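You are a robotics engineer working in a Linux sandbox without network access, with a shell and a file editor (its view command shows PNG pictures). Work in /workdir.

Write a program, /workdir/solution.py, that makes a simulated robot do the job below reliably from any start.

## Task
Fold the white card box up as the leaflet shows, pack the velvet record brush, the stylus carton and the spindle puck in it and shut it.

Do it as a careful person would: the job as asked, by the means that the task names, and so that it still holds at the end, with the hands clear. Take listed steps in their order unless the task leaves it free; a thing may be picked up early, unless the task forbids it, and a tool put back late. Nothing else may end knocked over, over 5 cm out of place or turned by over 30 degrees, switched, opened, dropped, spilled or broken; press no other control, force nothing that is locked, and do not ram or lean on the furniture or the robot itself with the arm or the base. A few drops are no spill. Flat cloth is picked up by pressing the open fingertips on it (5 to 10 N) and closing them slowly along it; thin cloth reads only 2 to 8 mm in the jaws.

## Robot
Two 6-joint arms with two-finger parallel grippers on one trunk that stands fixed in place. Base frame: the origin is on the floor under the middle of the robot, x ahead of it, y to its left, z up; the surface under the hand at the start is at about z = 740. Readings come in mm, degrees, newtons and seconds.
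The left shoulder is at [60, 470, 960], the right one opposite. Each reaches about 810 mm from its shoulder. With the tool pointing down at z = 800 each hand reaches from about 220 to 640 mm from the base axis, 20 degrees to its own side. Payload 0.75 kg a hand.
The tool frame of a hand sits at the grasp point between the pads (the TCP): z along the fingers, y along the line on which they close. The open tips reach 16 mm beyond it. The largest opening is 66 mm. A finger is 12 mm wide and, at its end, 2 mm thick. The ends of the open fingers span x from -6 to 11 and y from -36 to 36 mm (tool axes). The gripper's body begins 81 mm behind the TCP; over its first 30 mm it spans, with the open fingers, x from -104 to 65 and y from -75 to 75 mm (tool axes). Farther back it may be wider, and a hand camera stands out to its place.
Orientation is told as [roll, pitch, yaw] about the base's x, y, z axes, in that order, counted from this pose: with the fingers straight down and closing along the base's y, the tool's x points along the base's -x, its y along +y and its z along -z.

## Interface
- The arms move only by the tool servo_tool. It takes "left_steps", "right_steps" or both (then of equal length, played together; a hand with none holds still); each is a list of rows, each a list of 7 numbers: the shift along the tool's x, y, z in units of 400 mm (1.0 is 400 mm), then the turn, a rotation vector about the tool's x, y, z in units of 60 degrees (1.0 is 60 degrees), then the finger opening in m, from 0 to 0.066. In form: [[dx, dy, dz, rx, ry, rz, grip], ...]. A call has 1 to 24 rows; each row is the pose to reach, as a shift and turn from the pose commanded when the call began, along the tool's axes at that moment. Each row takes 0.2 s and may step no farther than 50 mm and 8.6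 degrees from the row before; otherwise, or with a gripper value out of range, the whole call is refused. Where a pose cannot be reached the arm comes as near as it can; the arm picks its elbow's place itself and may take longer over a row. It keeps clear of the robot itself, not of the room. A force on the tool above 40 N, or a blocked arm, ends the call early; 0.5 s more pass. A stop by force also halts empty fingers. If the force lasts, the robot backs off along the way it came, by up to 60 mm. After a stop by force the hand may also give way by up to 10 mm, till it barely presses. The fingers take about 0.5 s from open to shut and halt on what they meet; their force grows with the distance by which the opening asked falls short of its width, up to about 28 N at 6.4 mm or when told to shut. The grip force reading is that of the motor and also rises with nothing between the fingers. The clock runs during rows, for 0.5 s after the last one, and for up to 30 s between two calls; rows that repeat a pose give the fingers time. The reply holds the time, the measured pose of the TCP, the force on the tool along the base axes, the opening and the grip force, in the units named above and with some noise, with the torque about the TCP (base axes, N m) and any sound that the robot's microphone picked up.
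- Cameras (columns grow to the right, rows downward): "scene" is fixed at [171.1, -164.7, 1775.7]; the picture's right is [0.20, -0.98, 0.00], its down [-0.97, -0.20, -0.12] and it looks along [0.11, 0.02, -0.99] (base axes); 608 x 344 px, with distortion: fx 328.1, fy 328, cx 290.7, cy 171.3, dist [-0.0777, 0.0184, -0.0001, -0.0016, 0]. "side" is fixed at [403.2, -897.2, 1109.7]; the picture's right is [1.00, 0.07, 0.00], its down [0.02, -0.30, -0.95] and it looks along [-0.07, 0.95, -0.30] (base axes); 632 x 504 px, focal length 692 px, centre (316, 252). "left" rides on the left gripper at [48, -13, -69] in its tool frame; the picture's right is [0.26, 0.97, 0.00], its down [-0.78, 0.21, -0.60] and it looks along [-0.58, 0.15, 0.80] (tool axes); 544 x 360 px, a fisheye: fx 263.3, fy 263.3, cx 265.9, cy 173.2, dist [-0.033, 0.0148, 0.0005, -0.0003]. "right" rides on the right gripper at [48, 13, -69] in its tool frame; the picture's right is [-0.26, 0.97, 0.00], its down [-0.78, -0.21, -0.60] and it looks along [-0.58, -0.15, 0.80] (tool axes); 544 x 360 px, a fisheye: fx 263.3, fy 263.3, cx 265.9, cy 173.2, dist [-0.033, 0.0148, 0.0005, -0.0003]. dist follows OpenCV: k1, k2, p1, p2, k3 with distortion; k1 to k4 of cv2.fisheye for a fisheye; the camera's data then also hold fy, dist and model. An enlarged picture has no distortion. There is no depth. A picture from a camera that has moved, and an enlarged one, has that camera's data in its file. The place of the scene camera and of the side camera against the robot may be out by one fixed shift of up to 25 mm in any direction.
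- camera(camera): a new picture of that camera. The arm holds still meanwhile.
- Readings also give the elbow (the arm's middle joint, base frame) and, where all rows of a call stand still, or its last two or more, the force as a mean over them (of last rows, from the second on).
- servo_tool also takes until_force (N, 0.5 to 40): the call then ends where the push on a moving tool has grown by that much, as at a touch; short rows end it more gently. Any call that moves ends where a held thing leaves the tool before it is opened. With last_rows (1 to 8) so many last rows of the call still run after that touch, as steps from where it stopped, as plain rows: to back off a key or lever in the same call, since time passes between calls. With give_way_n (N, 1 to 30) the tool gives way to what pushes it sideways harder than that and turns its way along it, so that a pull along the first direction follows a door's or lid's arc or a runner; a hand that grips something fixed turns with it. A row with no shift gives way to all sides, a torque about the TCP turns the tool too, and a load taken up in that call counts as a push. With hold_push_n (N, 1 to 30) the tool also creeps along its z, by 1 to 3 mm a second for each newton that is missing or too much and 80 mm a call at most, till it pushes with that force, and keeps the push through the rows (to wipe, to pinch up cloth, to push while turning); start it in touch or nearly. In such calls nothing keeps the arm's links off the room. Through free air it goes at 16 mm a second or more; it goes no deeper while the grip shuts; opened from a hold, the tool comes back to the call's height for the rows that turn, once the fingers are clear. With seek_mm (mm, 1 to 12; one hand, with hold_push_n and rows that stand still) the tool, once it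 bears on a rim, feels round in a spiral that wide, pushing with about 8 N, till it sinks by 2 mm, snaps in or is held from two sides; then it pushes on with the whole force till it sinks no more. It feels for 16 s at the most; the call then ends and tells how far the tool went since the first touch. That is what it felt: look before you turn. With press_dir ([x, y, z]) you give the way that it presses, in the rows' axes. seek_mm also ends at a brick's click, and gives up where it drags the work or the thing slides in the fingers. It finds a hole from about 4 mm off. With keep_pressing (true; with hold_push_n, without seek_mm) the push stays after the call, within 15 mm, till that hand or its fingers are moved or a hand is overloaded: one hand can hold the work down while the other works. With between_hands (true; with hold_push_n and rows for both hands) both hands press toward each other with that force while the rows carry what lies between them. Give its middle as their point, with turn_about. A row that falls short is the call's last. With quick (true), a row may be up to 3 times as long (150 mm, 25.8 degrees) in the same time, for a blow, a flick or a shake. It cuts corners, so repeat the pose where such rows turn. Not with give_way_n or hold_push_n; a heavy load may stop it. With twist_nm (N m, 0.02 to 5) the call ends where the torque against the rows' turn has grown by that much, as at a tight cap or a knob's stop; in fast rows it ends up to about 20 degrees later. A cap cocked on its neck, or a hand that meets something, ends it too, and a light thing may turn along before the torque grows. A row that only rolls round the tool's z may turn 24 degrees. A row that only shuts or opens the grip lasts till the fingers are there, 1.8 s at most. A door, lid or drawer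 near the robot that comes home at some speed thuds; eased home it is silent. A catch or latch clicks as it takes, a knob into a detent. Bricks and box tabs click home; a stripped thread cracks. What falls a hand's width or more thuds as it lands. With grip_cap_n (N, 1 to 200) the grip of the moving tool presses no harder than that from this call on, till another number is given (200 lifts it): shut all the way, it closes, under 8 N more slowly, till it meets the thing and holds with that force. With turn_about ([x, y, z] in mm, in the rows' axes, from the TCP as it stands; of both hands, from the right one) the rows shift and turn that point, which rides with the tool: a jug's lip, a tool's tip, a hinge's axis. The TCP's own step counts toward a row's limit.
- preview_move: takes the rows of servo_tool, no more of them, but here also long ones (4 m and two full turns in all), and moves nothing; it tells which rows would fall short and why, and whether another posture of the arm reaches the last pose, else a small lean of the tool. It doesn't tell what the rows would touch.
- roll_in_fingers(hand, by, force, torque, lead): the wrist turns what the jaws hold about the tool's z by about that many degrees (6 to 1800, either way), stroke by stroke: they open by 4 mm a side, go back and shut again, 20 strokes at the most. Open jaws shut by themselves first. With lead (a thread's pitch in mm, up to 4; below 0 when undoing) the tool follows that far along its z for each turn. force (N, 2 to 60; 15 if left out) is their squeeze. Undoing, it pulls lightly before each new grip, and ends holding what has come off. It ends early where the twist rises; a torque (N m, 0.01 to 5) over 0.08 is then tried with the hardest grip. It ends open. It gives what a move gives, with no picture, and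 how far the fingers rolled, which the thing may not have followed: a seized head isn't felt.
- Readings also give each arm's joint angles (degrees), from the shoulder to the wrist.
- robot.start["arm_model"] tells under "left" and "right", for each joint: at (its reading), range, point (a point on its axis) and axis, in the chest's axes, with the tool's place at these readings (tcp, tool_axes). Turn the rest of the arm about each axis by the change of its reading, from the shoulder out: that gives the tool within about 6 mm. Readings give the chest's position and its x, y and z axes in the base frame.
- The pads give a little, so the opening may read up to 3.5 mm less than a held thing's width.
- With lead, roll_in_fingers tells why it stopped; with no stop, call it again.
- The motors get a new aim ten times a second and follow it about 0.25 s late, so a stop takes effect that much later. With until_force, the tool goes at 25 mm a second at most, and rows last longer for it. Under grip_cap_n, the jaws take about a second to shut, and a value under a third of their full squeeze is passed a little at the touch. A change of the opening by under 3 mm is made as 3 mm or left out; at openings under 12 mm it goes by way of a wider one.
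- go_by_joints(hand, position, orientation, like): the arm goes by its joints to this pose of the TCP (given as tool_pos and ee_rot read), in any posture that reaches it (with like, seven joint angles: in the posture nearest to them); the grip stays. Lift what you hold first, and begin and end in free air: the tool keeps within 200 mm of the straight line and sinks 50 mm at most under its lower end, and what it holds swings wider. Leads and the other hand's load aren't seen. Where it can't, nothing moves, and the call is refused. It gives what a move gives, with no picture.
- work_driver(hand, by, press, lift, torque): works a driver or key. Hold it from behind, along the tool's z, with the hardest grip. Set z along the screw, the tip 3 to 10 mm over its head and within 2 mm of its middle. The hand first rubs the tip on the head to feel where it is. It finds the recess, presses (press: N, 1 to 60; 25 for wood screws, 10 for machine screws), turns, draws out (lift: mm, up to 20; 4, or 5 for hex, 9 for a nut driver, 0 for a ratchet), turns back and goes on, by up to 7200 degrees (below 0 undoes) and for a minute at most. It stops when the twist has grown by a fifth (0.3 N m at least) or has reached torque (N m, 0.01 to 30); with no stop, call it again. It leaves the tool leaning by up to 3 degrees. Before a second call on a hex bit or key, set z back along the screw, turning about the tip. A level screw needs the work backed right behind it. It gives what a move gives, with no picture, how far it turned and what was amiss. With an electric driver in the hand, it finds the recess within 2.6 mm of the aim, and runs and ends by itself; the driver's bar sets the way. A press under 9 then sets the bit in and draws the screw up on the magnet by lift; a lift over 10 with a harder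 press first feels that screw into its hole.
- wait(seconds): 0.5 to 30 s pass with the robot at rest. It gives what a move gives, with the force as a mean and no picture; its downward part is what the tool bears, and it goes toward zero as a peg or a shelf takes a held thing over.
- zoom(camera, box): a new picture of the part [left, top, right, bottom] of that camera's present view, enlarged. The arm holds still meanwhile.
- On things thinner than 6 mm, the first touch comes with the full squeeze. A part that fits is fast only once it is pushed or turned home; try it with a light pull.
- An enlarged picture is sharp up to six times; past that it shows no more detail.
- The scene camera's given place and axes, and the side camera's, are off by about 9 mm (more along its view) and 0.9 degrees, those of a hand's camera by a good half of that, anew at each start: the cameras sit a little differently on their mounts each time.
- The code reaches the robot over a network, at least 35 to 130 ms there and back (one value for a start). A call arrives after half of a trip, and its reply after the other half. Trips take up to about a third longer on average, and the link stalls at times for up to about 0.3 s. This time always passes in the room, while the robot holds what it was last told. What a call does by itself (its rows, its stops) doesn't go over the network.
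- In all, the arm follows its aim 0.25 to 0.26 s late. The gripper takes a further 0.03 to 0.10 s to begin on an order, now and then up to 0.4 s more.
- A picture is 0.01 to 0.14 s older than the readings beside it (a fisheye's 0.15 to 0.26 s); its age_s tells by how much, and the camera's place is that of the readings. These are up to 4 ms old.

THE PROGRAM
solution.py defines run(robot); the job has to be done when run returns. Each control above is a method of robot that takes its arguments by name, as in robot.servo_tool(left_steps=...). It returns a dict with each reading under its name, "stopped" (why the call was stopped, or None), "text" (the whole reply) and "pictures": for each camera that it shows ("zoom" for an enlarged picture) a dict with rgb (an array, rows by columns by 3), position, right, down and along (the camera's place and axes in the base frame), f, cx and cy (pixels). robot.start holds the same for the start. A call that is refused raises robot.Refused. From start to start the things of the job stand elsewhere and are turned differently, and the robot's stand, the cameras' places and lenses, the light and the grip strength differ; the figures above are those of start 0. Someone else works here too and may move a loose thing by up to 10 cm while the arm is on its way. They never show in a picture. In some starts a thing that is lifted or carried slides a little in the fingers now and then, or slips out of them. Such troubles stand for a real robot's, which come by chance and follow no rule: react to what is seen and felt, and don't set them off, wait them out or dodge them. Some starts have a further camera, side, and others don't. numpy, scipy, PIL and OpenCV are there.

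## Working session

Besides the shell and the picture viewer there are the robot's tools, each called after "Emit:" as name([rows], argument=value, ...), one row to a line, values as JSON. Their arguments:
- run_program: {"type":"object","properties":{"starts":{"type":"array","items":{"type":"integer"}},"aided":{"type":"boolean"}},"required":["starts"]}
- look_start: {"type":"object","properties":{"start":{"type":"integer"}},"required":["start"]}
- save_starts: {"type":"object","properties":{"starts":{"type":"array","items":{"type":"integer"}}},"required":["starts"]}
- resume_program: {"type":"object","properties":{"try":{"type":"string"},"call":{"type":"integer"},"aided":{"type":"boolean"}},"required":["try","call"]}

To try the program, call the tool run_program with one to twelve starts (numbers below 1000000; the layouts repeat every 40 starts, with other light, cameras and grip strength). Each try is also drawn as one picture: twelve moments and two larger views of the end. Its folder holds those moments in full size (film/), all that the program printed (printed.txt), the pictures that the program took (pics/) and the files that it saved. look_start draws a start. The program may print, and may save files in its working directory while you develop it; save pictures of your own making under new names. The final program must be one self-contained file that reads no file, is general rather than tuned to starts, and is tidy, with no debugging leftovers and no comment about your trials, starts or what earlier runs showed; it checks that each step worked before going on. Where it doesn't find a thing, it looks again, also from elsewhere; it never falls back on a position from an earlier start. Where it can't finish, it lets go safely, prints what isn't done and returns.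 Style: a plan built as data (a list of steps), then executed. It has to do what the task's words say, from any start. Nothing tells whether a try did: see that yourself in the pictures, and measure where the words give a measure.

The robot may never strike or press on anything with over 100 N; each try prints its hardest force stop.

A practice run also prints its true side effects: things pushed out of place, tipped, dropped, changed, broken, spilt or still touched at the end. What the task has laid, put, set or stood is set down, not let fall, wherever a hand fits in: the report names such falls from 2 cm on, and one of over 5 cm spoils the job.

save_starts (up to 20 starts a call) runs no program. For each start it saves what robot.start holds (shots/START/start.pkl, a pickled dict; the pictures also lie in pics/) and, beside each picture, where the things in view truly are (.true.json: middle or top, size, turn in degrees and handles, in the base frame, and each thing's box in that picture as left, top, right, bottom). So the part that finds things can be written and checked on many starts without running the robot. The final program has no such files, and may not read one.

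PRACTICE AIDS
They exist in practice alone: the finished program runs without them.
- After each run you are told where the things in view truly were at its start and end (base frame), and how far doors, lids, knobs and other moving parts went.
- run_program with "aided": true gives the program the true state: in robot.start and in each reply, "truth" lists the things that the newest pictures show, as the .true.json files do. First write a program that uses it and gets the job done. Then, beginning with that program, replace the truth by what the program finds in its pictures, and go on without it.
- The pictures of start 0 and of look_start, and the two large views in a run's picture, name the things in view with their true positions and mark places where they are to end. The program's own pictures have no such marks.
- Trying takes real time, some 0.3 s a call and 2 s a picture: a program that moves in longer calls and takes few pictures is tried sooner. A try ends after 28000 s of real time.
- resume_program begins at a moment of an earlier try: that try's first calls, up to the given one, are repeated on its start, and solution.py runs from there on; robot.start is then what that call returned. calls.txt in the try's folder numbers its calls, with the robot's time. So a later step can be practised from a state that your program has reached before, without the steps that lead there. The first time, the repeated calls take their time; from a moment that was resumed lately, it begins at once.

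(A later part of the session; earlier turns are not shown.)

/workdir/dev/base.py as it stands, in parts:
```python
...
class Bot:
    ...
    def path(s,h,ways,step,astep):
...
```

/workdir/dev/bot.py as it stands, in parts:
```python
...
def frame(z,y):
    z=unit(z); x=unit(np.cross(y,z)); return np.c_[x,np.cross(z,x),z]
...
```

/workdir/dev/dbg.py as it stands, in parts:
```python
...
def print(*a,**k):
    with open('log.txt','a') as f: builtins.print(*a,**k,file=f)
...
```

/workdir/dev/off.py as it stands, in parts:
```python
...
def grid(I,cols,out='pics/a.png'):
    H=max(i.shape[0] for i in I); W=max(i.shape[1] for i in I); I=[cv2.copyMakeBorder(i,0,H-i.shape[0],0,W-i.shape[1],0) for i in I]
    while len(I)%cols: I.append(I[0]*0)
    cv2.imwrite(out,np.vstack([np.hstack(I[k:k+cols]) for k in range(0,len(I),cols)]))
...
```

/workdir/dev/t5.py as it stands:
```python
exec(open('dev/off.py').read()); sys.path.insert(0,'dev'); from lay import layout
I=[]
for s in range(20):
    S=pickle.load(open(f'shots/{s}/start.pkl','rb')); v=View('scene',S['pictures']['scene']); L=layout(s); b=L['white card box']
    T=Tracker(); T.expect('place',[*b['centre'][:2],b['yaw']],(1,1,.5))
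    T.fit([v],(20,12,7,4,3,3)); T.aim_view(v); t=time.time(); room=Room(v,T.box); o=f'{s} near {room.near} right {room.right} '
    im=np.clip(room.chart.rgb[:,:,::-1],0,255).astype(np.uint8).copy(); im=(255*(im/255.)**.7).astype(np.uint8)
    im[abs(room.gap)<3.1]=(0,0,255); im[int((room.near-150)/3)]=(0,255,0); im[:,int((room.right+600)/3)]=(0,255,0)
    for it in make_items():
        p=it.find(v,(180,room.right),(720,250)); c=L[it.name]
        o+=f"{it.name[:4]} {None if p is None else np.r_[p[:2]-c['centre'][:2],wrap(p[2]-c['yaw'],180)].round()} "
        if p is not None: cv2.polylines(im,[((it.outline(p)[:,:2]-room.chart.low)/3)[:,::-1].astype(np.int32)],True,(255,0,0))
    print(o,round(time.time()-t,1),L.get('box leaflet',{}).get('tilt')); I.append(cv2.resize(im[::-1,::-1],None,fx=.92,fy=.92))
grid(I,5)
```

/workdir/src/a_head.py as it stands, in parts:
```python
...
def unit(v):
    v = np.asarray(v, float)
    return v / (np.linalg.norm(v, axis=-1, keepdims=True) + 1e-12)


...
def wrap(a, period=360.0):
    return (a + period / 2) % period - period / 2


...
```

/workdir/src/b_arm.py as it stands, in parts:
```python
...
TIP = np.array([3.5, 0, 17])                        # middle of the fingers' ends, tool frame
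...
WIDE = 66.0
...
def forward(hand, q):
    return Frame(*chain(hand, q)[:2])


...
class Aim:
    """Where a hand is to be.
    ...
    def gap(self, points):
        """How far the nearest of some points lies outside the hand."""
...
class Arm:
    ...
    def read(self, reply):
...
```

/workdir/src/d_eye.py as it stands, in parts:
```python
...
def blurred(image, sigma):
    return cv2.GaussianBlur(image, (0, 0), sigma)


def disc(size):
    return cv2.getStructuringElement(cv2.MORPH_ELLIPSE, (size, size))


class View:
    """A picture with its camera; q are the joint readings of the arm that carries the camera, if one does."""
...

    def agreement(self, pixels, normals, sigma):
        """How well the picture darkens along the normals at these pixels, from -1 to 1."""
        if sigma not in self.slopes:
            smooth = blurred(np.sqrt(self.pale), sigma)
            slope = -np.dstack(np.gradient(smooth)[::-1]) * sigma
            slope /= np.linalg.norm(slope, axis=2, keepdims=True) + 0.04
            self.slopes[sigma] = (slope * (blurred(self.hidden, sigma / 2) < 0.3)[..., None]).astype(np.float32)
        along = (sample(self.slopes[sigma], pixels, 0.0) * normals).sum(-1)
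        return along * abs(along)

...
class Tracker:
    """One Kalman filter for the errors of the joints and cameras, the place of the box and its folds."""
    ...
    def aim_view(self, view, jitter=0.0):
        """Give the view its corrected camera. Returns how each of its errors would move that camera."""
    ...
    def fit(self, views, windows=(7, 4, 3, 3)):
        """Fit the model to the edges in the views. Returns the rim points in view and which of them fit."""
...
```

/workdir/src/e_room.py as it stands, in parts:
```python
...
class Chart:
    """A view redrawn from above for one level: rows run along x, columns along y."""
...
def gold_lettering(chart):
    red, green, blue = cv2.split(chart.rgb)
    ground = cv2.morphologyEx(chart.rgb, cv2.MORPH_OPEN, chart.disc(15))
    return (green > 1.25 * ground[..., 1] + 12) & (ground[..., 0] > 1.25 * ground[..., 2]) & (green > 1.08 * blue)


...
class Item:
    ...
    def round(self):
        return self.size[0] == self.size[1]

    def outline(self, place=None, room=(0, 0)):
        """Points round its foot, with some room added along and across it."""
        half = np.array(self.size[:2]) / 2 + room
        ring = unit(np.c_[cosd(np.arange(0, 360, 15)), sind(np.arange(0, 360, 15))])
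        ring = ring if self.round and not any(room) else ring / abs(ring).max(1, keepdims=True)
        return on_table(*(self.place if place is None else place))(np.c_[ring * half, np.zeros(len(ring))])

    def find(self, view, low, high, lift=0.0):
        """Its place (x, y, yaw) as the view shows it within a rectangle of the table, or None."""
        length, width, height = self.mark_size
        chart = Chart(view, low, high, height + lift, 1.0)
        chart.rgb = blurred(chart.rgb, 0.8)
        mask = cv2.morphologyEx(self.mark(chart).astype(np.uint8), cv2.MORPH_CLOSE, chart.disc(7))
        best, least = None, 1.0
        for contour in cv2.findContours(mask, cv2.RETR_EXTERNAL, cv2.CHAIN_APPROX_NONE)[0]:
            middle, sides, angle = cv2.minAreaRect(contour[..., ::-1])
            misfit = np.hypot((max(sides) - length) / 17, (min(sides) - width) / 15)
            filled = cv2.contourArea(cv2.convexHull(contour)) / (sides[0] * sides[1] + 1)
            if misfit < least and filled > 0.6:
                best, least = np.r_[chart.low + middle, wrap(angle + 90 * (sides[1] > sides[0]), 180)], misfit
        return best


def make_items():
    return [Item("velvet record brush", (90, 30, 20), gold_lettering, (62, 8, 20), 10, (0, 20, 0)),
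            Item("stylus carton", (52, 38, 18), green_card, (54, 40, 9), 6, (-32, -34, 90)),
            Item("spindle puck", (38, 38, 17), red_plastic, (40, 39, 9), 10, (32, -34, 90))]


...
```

View /workdir/pics/a.png

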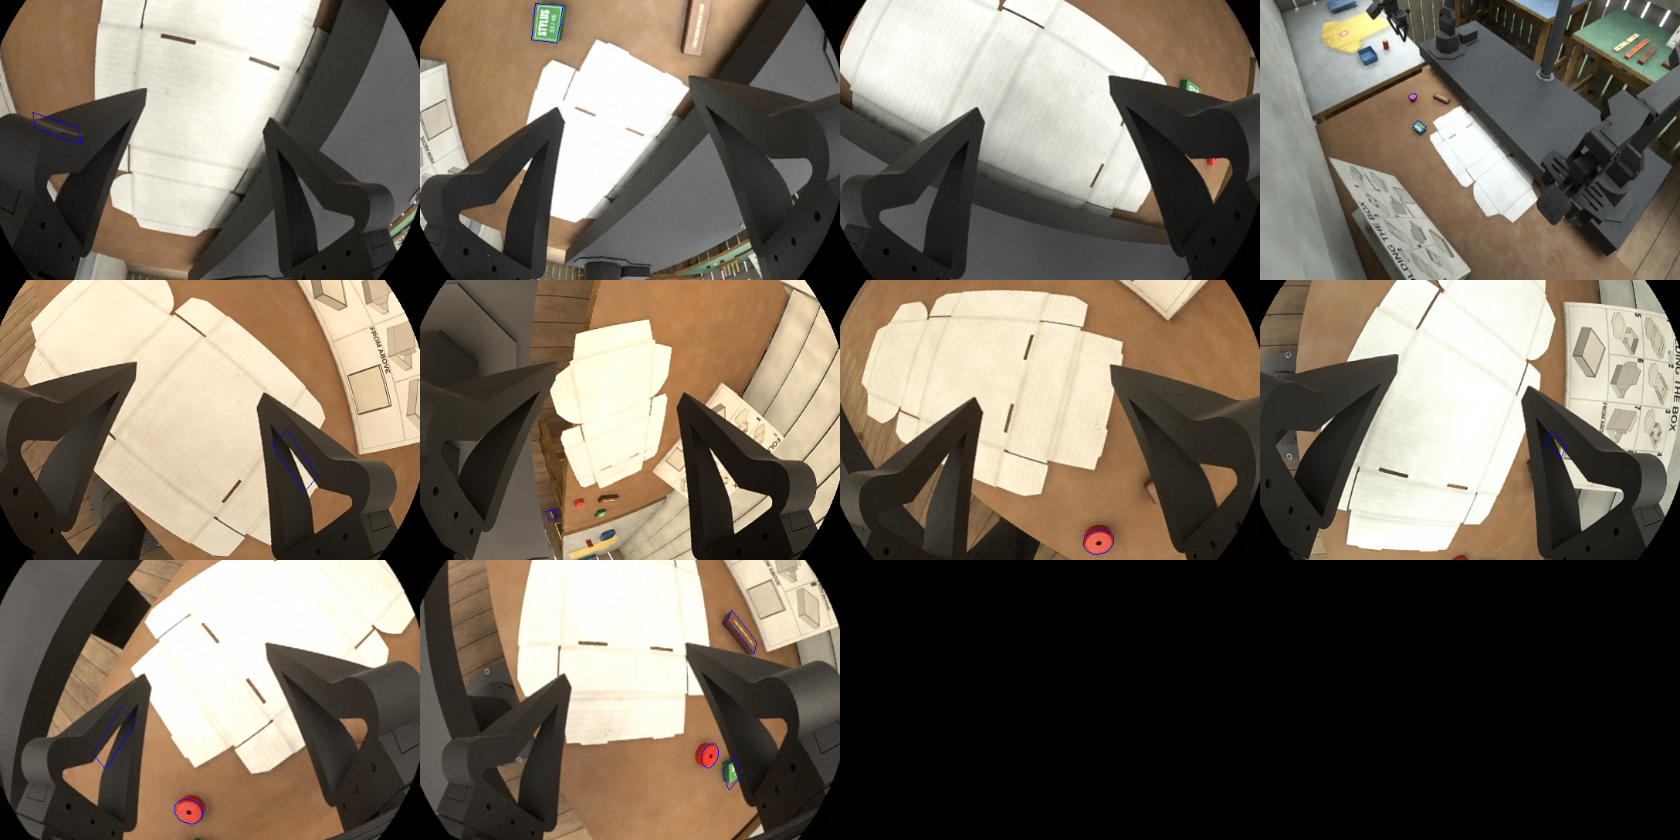

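```bash
cd /workdir && cat > dev/t7.py <<'E'
exec(open('dev/off.py').read())
I=[]
for s,ns in ((9,(20,25,35,42,45,48,53,56)),(11,(36,48,51)),(5,(8,28,38,43,48))):
    R=pickle.load(open(f'runs/055_start{s}/rec.pkl','rb')); T=Tracker(); T.state=R[-1]['state']; T.doubt=R[-1]['doubt']; tr=R[-1]['truth']
    T.fit([View(*R[-1]['views'][0])],(12,7,4,3)); c=np.array(tr['brush'][:2])
    for r in R:
        if r['n'] not in ns: continue
        v=View(*r['views'][0]); T.aim_view(v); ch=Chart(v,c-70,c+70,20,1.); ch.rgb=blurred(ch.rgb,.8); m=gold_lettering(ch)
        g=cv2.morphologyEx(ch.rgb, cv2.MORPH_OPEN, ch.disc(15)); w=np.s_[62:84,62:84]; k=np.unravel_index((ch.rgb-g)[w][...,1].argmax(),(22,22))
        print(s,r['n'],v.camera,ch.rgb[w][k].round(),g[w][k].round())
        im=ch.rgb.astype(np.uint8)[:,:,::-1]; I.append(cv2.resize(np.hstack([im,np.dstack([m*np.uint8(255)]*3)]),None,fx=1.3,fy=1.3))
grid(I,4)
E
python3 dev/t7.py
```

```text
9 20 left [254. 254. 204.] [189. 149. 122.]
9 25 left [229. 201. 155.] [152. 117.  92.]
9 35 right [255. 253. 215.] [209. 180. 160.]
9 42 right [253. 241. 197.] [171. 122.  83.]
9 45 right [216. 193. 147.] [129. 102.  86.]
9 48 right [239. 221. 165.] [154. 131. 114.]
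9 53 right [248. 226. 166.] [146. 110.  84.]
9 56 scene [205. 179. 144.] [163. 132. 102.]
11 36 right [242. 208. 135.] [153. 109.  75.]
11 48 right [246. 204. 132.] [145.  98.  63.]
11 51 scene [177. 143.  97.] [106.  70.  40.]
5 8 left [246. 217. 157.] [151. 110.  74.]
5 28 right [240. 196. 133.] [151. 101.  61.]
5 38 right [230. 184. 129.] [165. 117.  73.]
5 43 right [223. 182. 123.] [139.  94.  57.]
5 48 scene [181. 152. 110.] [106.  76.  48.]
```

View /workdir/pics/a.png

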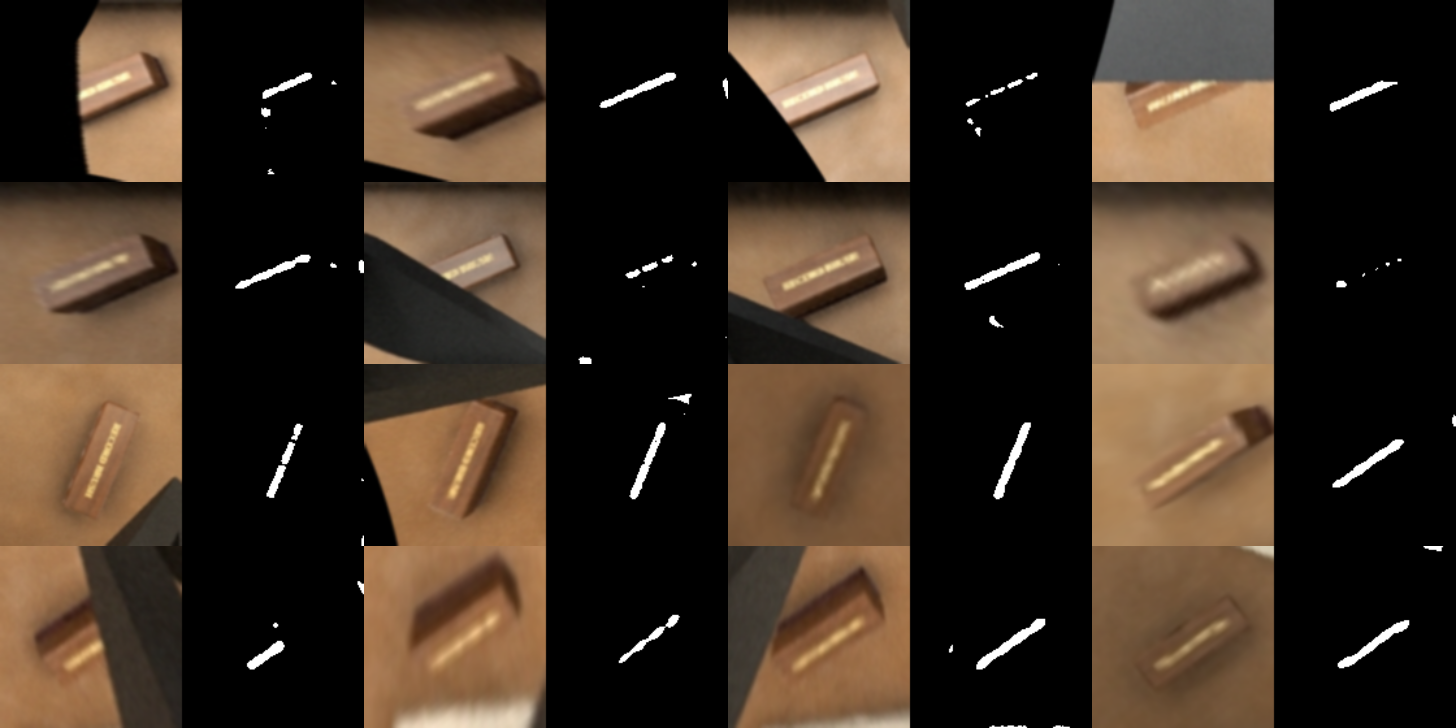

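```bash
cd /workdir && cat > dev/sub.py <<'E'
def sub(f,a,b):
    f='/workdir/'+f; s=open(f).read(); assert s.count(a)==1,(f,a,s.count(a)); open(f,'w').write(s.replace(a,b))
E
python3 - <<'E'
import sys; sys.path.insert(0,'dev'); from sub import sub
sub('src/e_room.py','''    return (green > 1.25 * ground[..., 1] + 12) & (ground[..., 0] > 1.25 * ground[..., 2]) & (green > 1.08 * blue)
''','''    return (green > ground[..., 1] + 28) & (ground[..., 0] > 1.2 * ground[..., 2]) & (green > 1.08 * blue)
''')
sub('src/e_room.py','''            if misfit < least and filled > 0.6:
                best, least = np.r_[chart.low + middle, wrap(angle + 90 * (sides[1] > sides[0]), 180)], misfit
''','''            place = np.r_[chart.low + middle, wrap(angle + 90 * (sides[1] > sides[0]), 180)]
            if misfit < least and filled > 0.6 and view.past_fingers(self.outline(place, (-4, -4)) + Z * (height + lift)):
                best, least = place, misfit
''')
sub('src/e_room.py','''        ring = ring if self.round and not any(room) else''','''        ring = ring if self.round and max(room) <= 0 else''')
sub('src/d_eye.py','''    def agreement(self''','''    def past_fingers(self, points):
        """Whether the lines of sight to all these points pass the open fingers of the camera's own hand."""
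        if self.q is None:
            return True
        tool, rays = forward(self.camera, self.q), unit(points - self.frame.origin) @ self.frame.axes @ self.told.axes.T
        sight = self.told.origin + np.vstack([rays * far for far in range(45, 110, 6)])
        return Aim(tool(TIP), tool.axes, WIDE).gap(sight) > 0

    def agreement(self''')
E
cat > dev/t6.py <<'E'
exec(open('dev/off.py').read())
for s in (9,11,5):
    R=pickle.load(open(f'runs/055_start{s}/rec.pkl','rb')); T=Tracker(); T.state=R[-1]['state']; T.doubt=R[-1]['doubt']; tr=R[-1]['truth']
    T.fit([View(*R[-1]['views'][0])],(12,7,4,3)); o=f'{s}:'
    for r in R[1:]:
        v=View(*r['views'][0]); T.aim_view(v)
        for it in make_items():
            p=it.find(v,(190,-400),(700,150)); t=tr[it.name.split()[-1]]
            if p is not None: o+=f" {r['n']}{v.camera[0]}.{it.name.split()[-1][0]}{(p-[t[0],t[1],p[2]+wrap(t[3]-p[2],180)]).round().astype(int).tolist()}".replace(', ',',')
    print(o)
E
python3 dev/t6.py; python3 dev/t5.py | cut -c1-130
```

```text
9: 16l.b[3,1,-2] 25l.b[-1,0,0] 30l.b[-1,2,0] 35r.b[-2,1,0] 35r.c[0,3,0] 42r.b[2,-2,0] 42r.p[2,1,-24] 45r.b[-1,-1,0] 48r.c[1,1,1] 53r.c[0,2,1] 56s.b[-1,3,0] 56s.c[-2,1,1] 56s.p[0,5,66]
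11: 27l.b[0,12,0] 36r.b[4,9,2] 39r.p[4,6,63] 42r.p[3,6,-61] 51s.b[4,8,1] 51s.c[7,7,0] 51s.p[2,6,29]
5: 8l.b[6,1,0] 20l.b[-358,-335,-52] 23l.b[6,5,1] 28r.c[8,5,1] 28r.p[5,4,76] 31r.b[6,7,0] 31r.p[1,16,-76] 34r.p[5,4,-14] 38r.b[2,8,5] 43r.p[6,4,31] 45r.b[7,5,0] 48s.b[5,6,0] 48s.c[8,5,2] 48s.p[6,6,-14]
0 near 204.0 right -468.0 velv [ 2.  0. -1.] styl [ 1. -0.  1.] spin [  0.   0. -39.]  0.8 None
1 near 231.0 right -357.0 velv [ 2. -1.  0.] styl [ 3. -0. -2.] spin [ 2. -3. 46.]  0.8 None
2 near 390.0 right -249.0 velv [ 0. -1.  1.] styl [ 2. -2.  1.] spin None  0.7 None
3 near 399.0 right -153.0 velv [ 1.  0. -0.] styl None spin None  0.7 None
4 near 201.0 right -504.0 velv [ 0. -1. -2.] styl [ 1. -2.  0.] spin [  1.   0. -20.]  0.8 None
5 near 234.0 right -438.0 velv [2. 2. 0.] styl [4. 0. 1.] spin [  2.   0. -14.]  0.8 None
6 near 393.0 right -192.0 velv None styl [-2.  0. -1.] spin [  0.   0. -19.]  0.6 0
7 near 207.0 right -291.0 velv [ 2.  0. -0.] styl [ 2. -1.  1.] spin None  0.8 None
8 near 201.0 right -453.0 velv [-1.  0. -0.] styl [ 0. -1. -1.] spin [ -1.  -0. -46.]  0.9 None
9 near 204.0 right -501.0 velv [0. 0. 1.] styl [-1. -2. -1.] spin [-0.  2. 48.]  1.1 None
10 near 207.0 right -504.0 velv [-1. -1.  0.] styl [ 2. -2.  1.] spin [  0.  -1. -57.]  0.9 None
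11 near 399.0 right -177.0 velv [ 52. 311. -69.] styl None spin [ 0. -0. 29.]  0.7 None
12 near 207.0 right -354.0 velv [-0. -1.  0.] styl [-1. -1. -0.] spin [-3.  8.  7.]  0.9 None
13 near 204.0 right -399.0 velv [0. 3. 1.] styl [1. 1. 1.] spin [ -1.   2. -36.]  0.9 None
14 near 282.0 right -153.0 velv None styl [-1. -2.  1.] spin None  0.8 None
15 near 399.0 right -189.0 velv [-3.  3.  1.] styl [-2.  2. -0.] spin [-1. -1. -7.]  0.8 None
16 near 399.0 right -192.0 velv [  5. 252. -18.] styl None spin [ 2. -2. 59.]  0.8 None
17 near 195.0 right -453.0 velv [-3.  1. -0.] styl [-1. -1.  0.] spin [ -3.   1. -82.]  0.9 None
18 near 207.0 right -315.0 velv [ 2.  1. -1.] styl [ 2. -0.  0.] spin [ 2.  0. 84.]  0.9 0
19 near 207.0 right -384.0 velv [-1. -1. -1.] styl [ 1. -2.  0.] spin [-1. -0. 31.]  0.8 None
```

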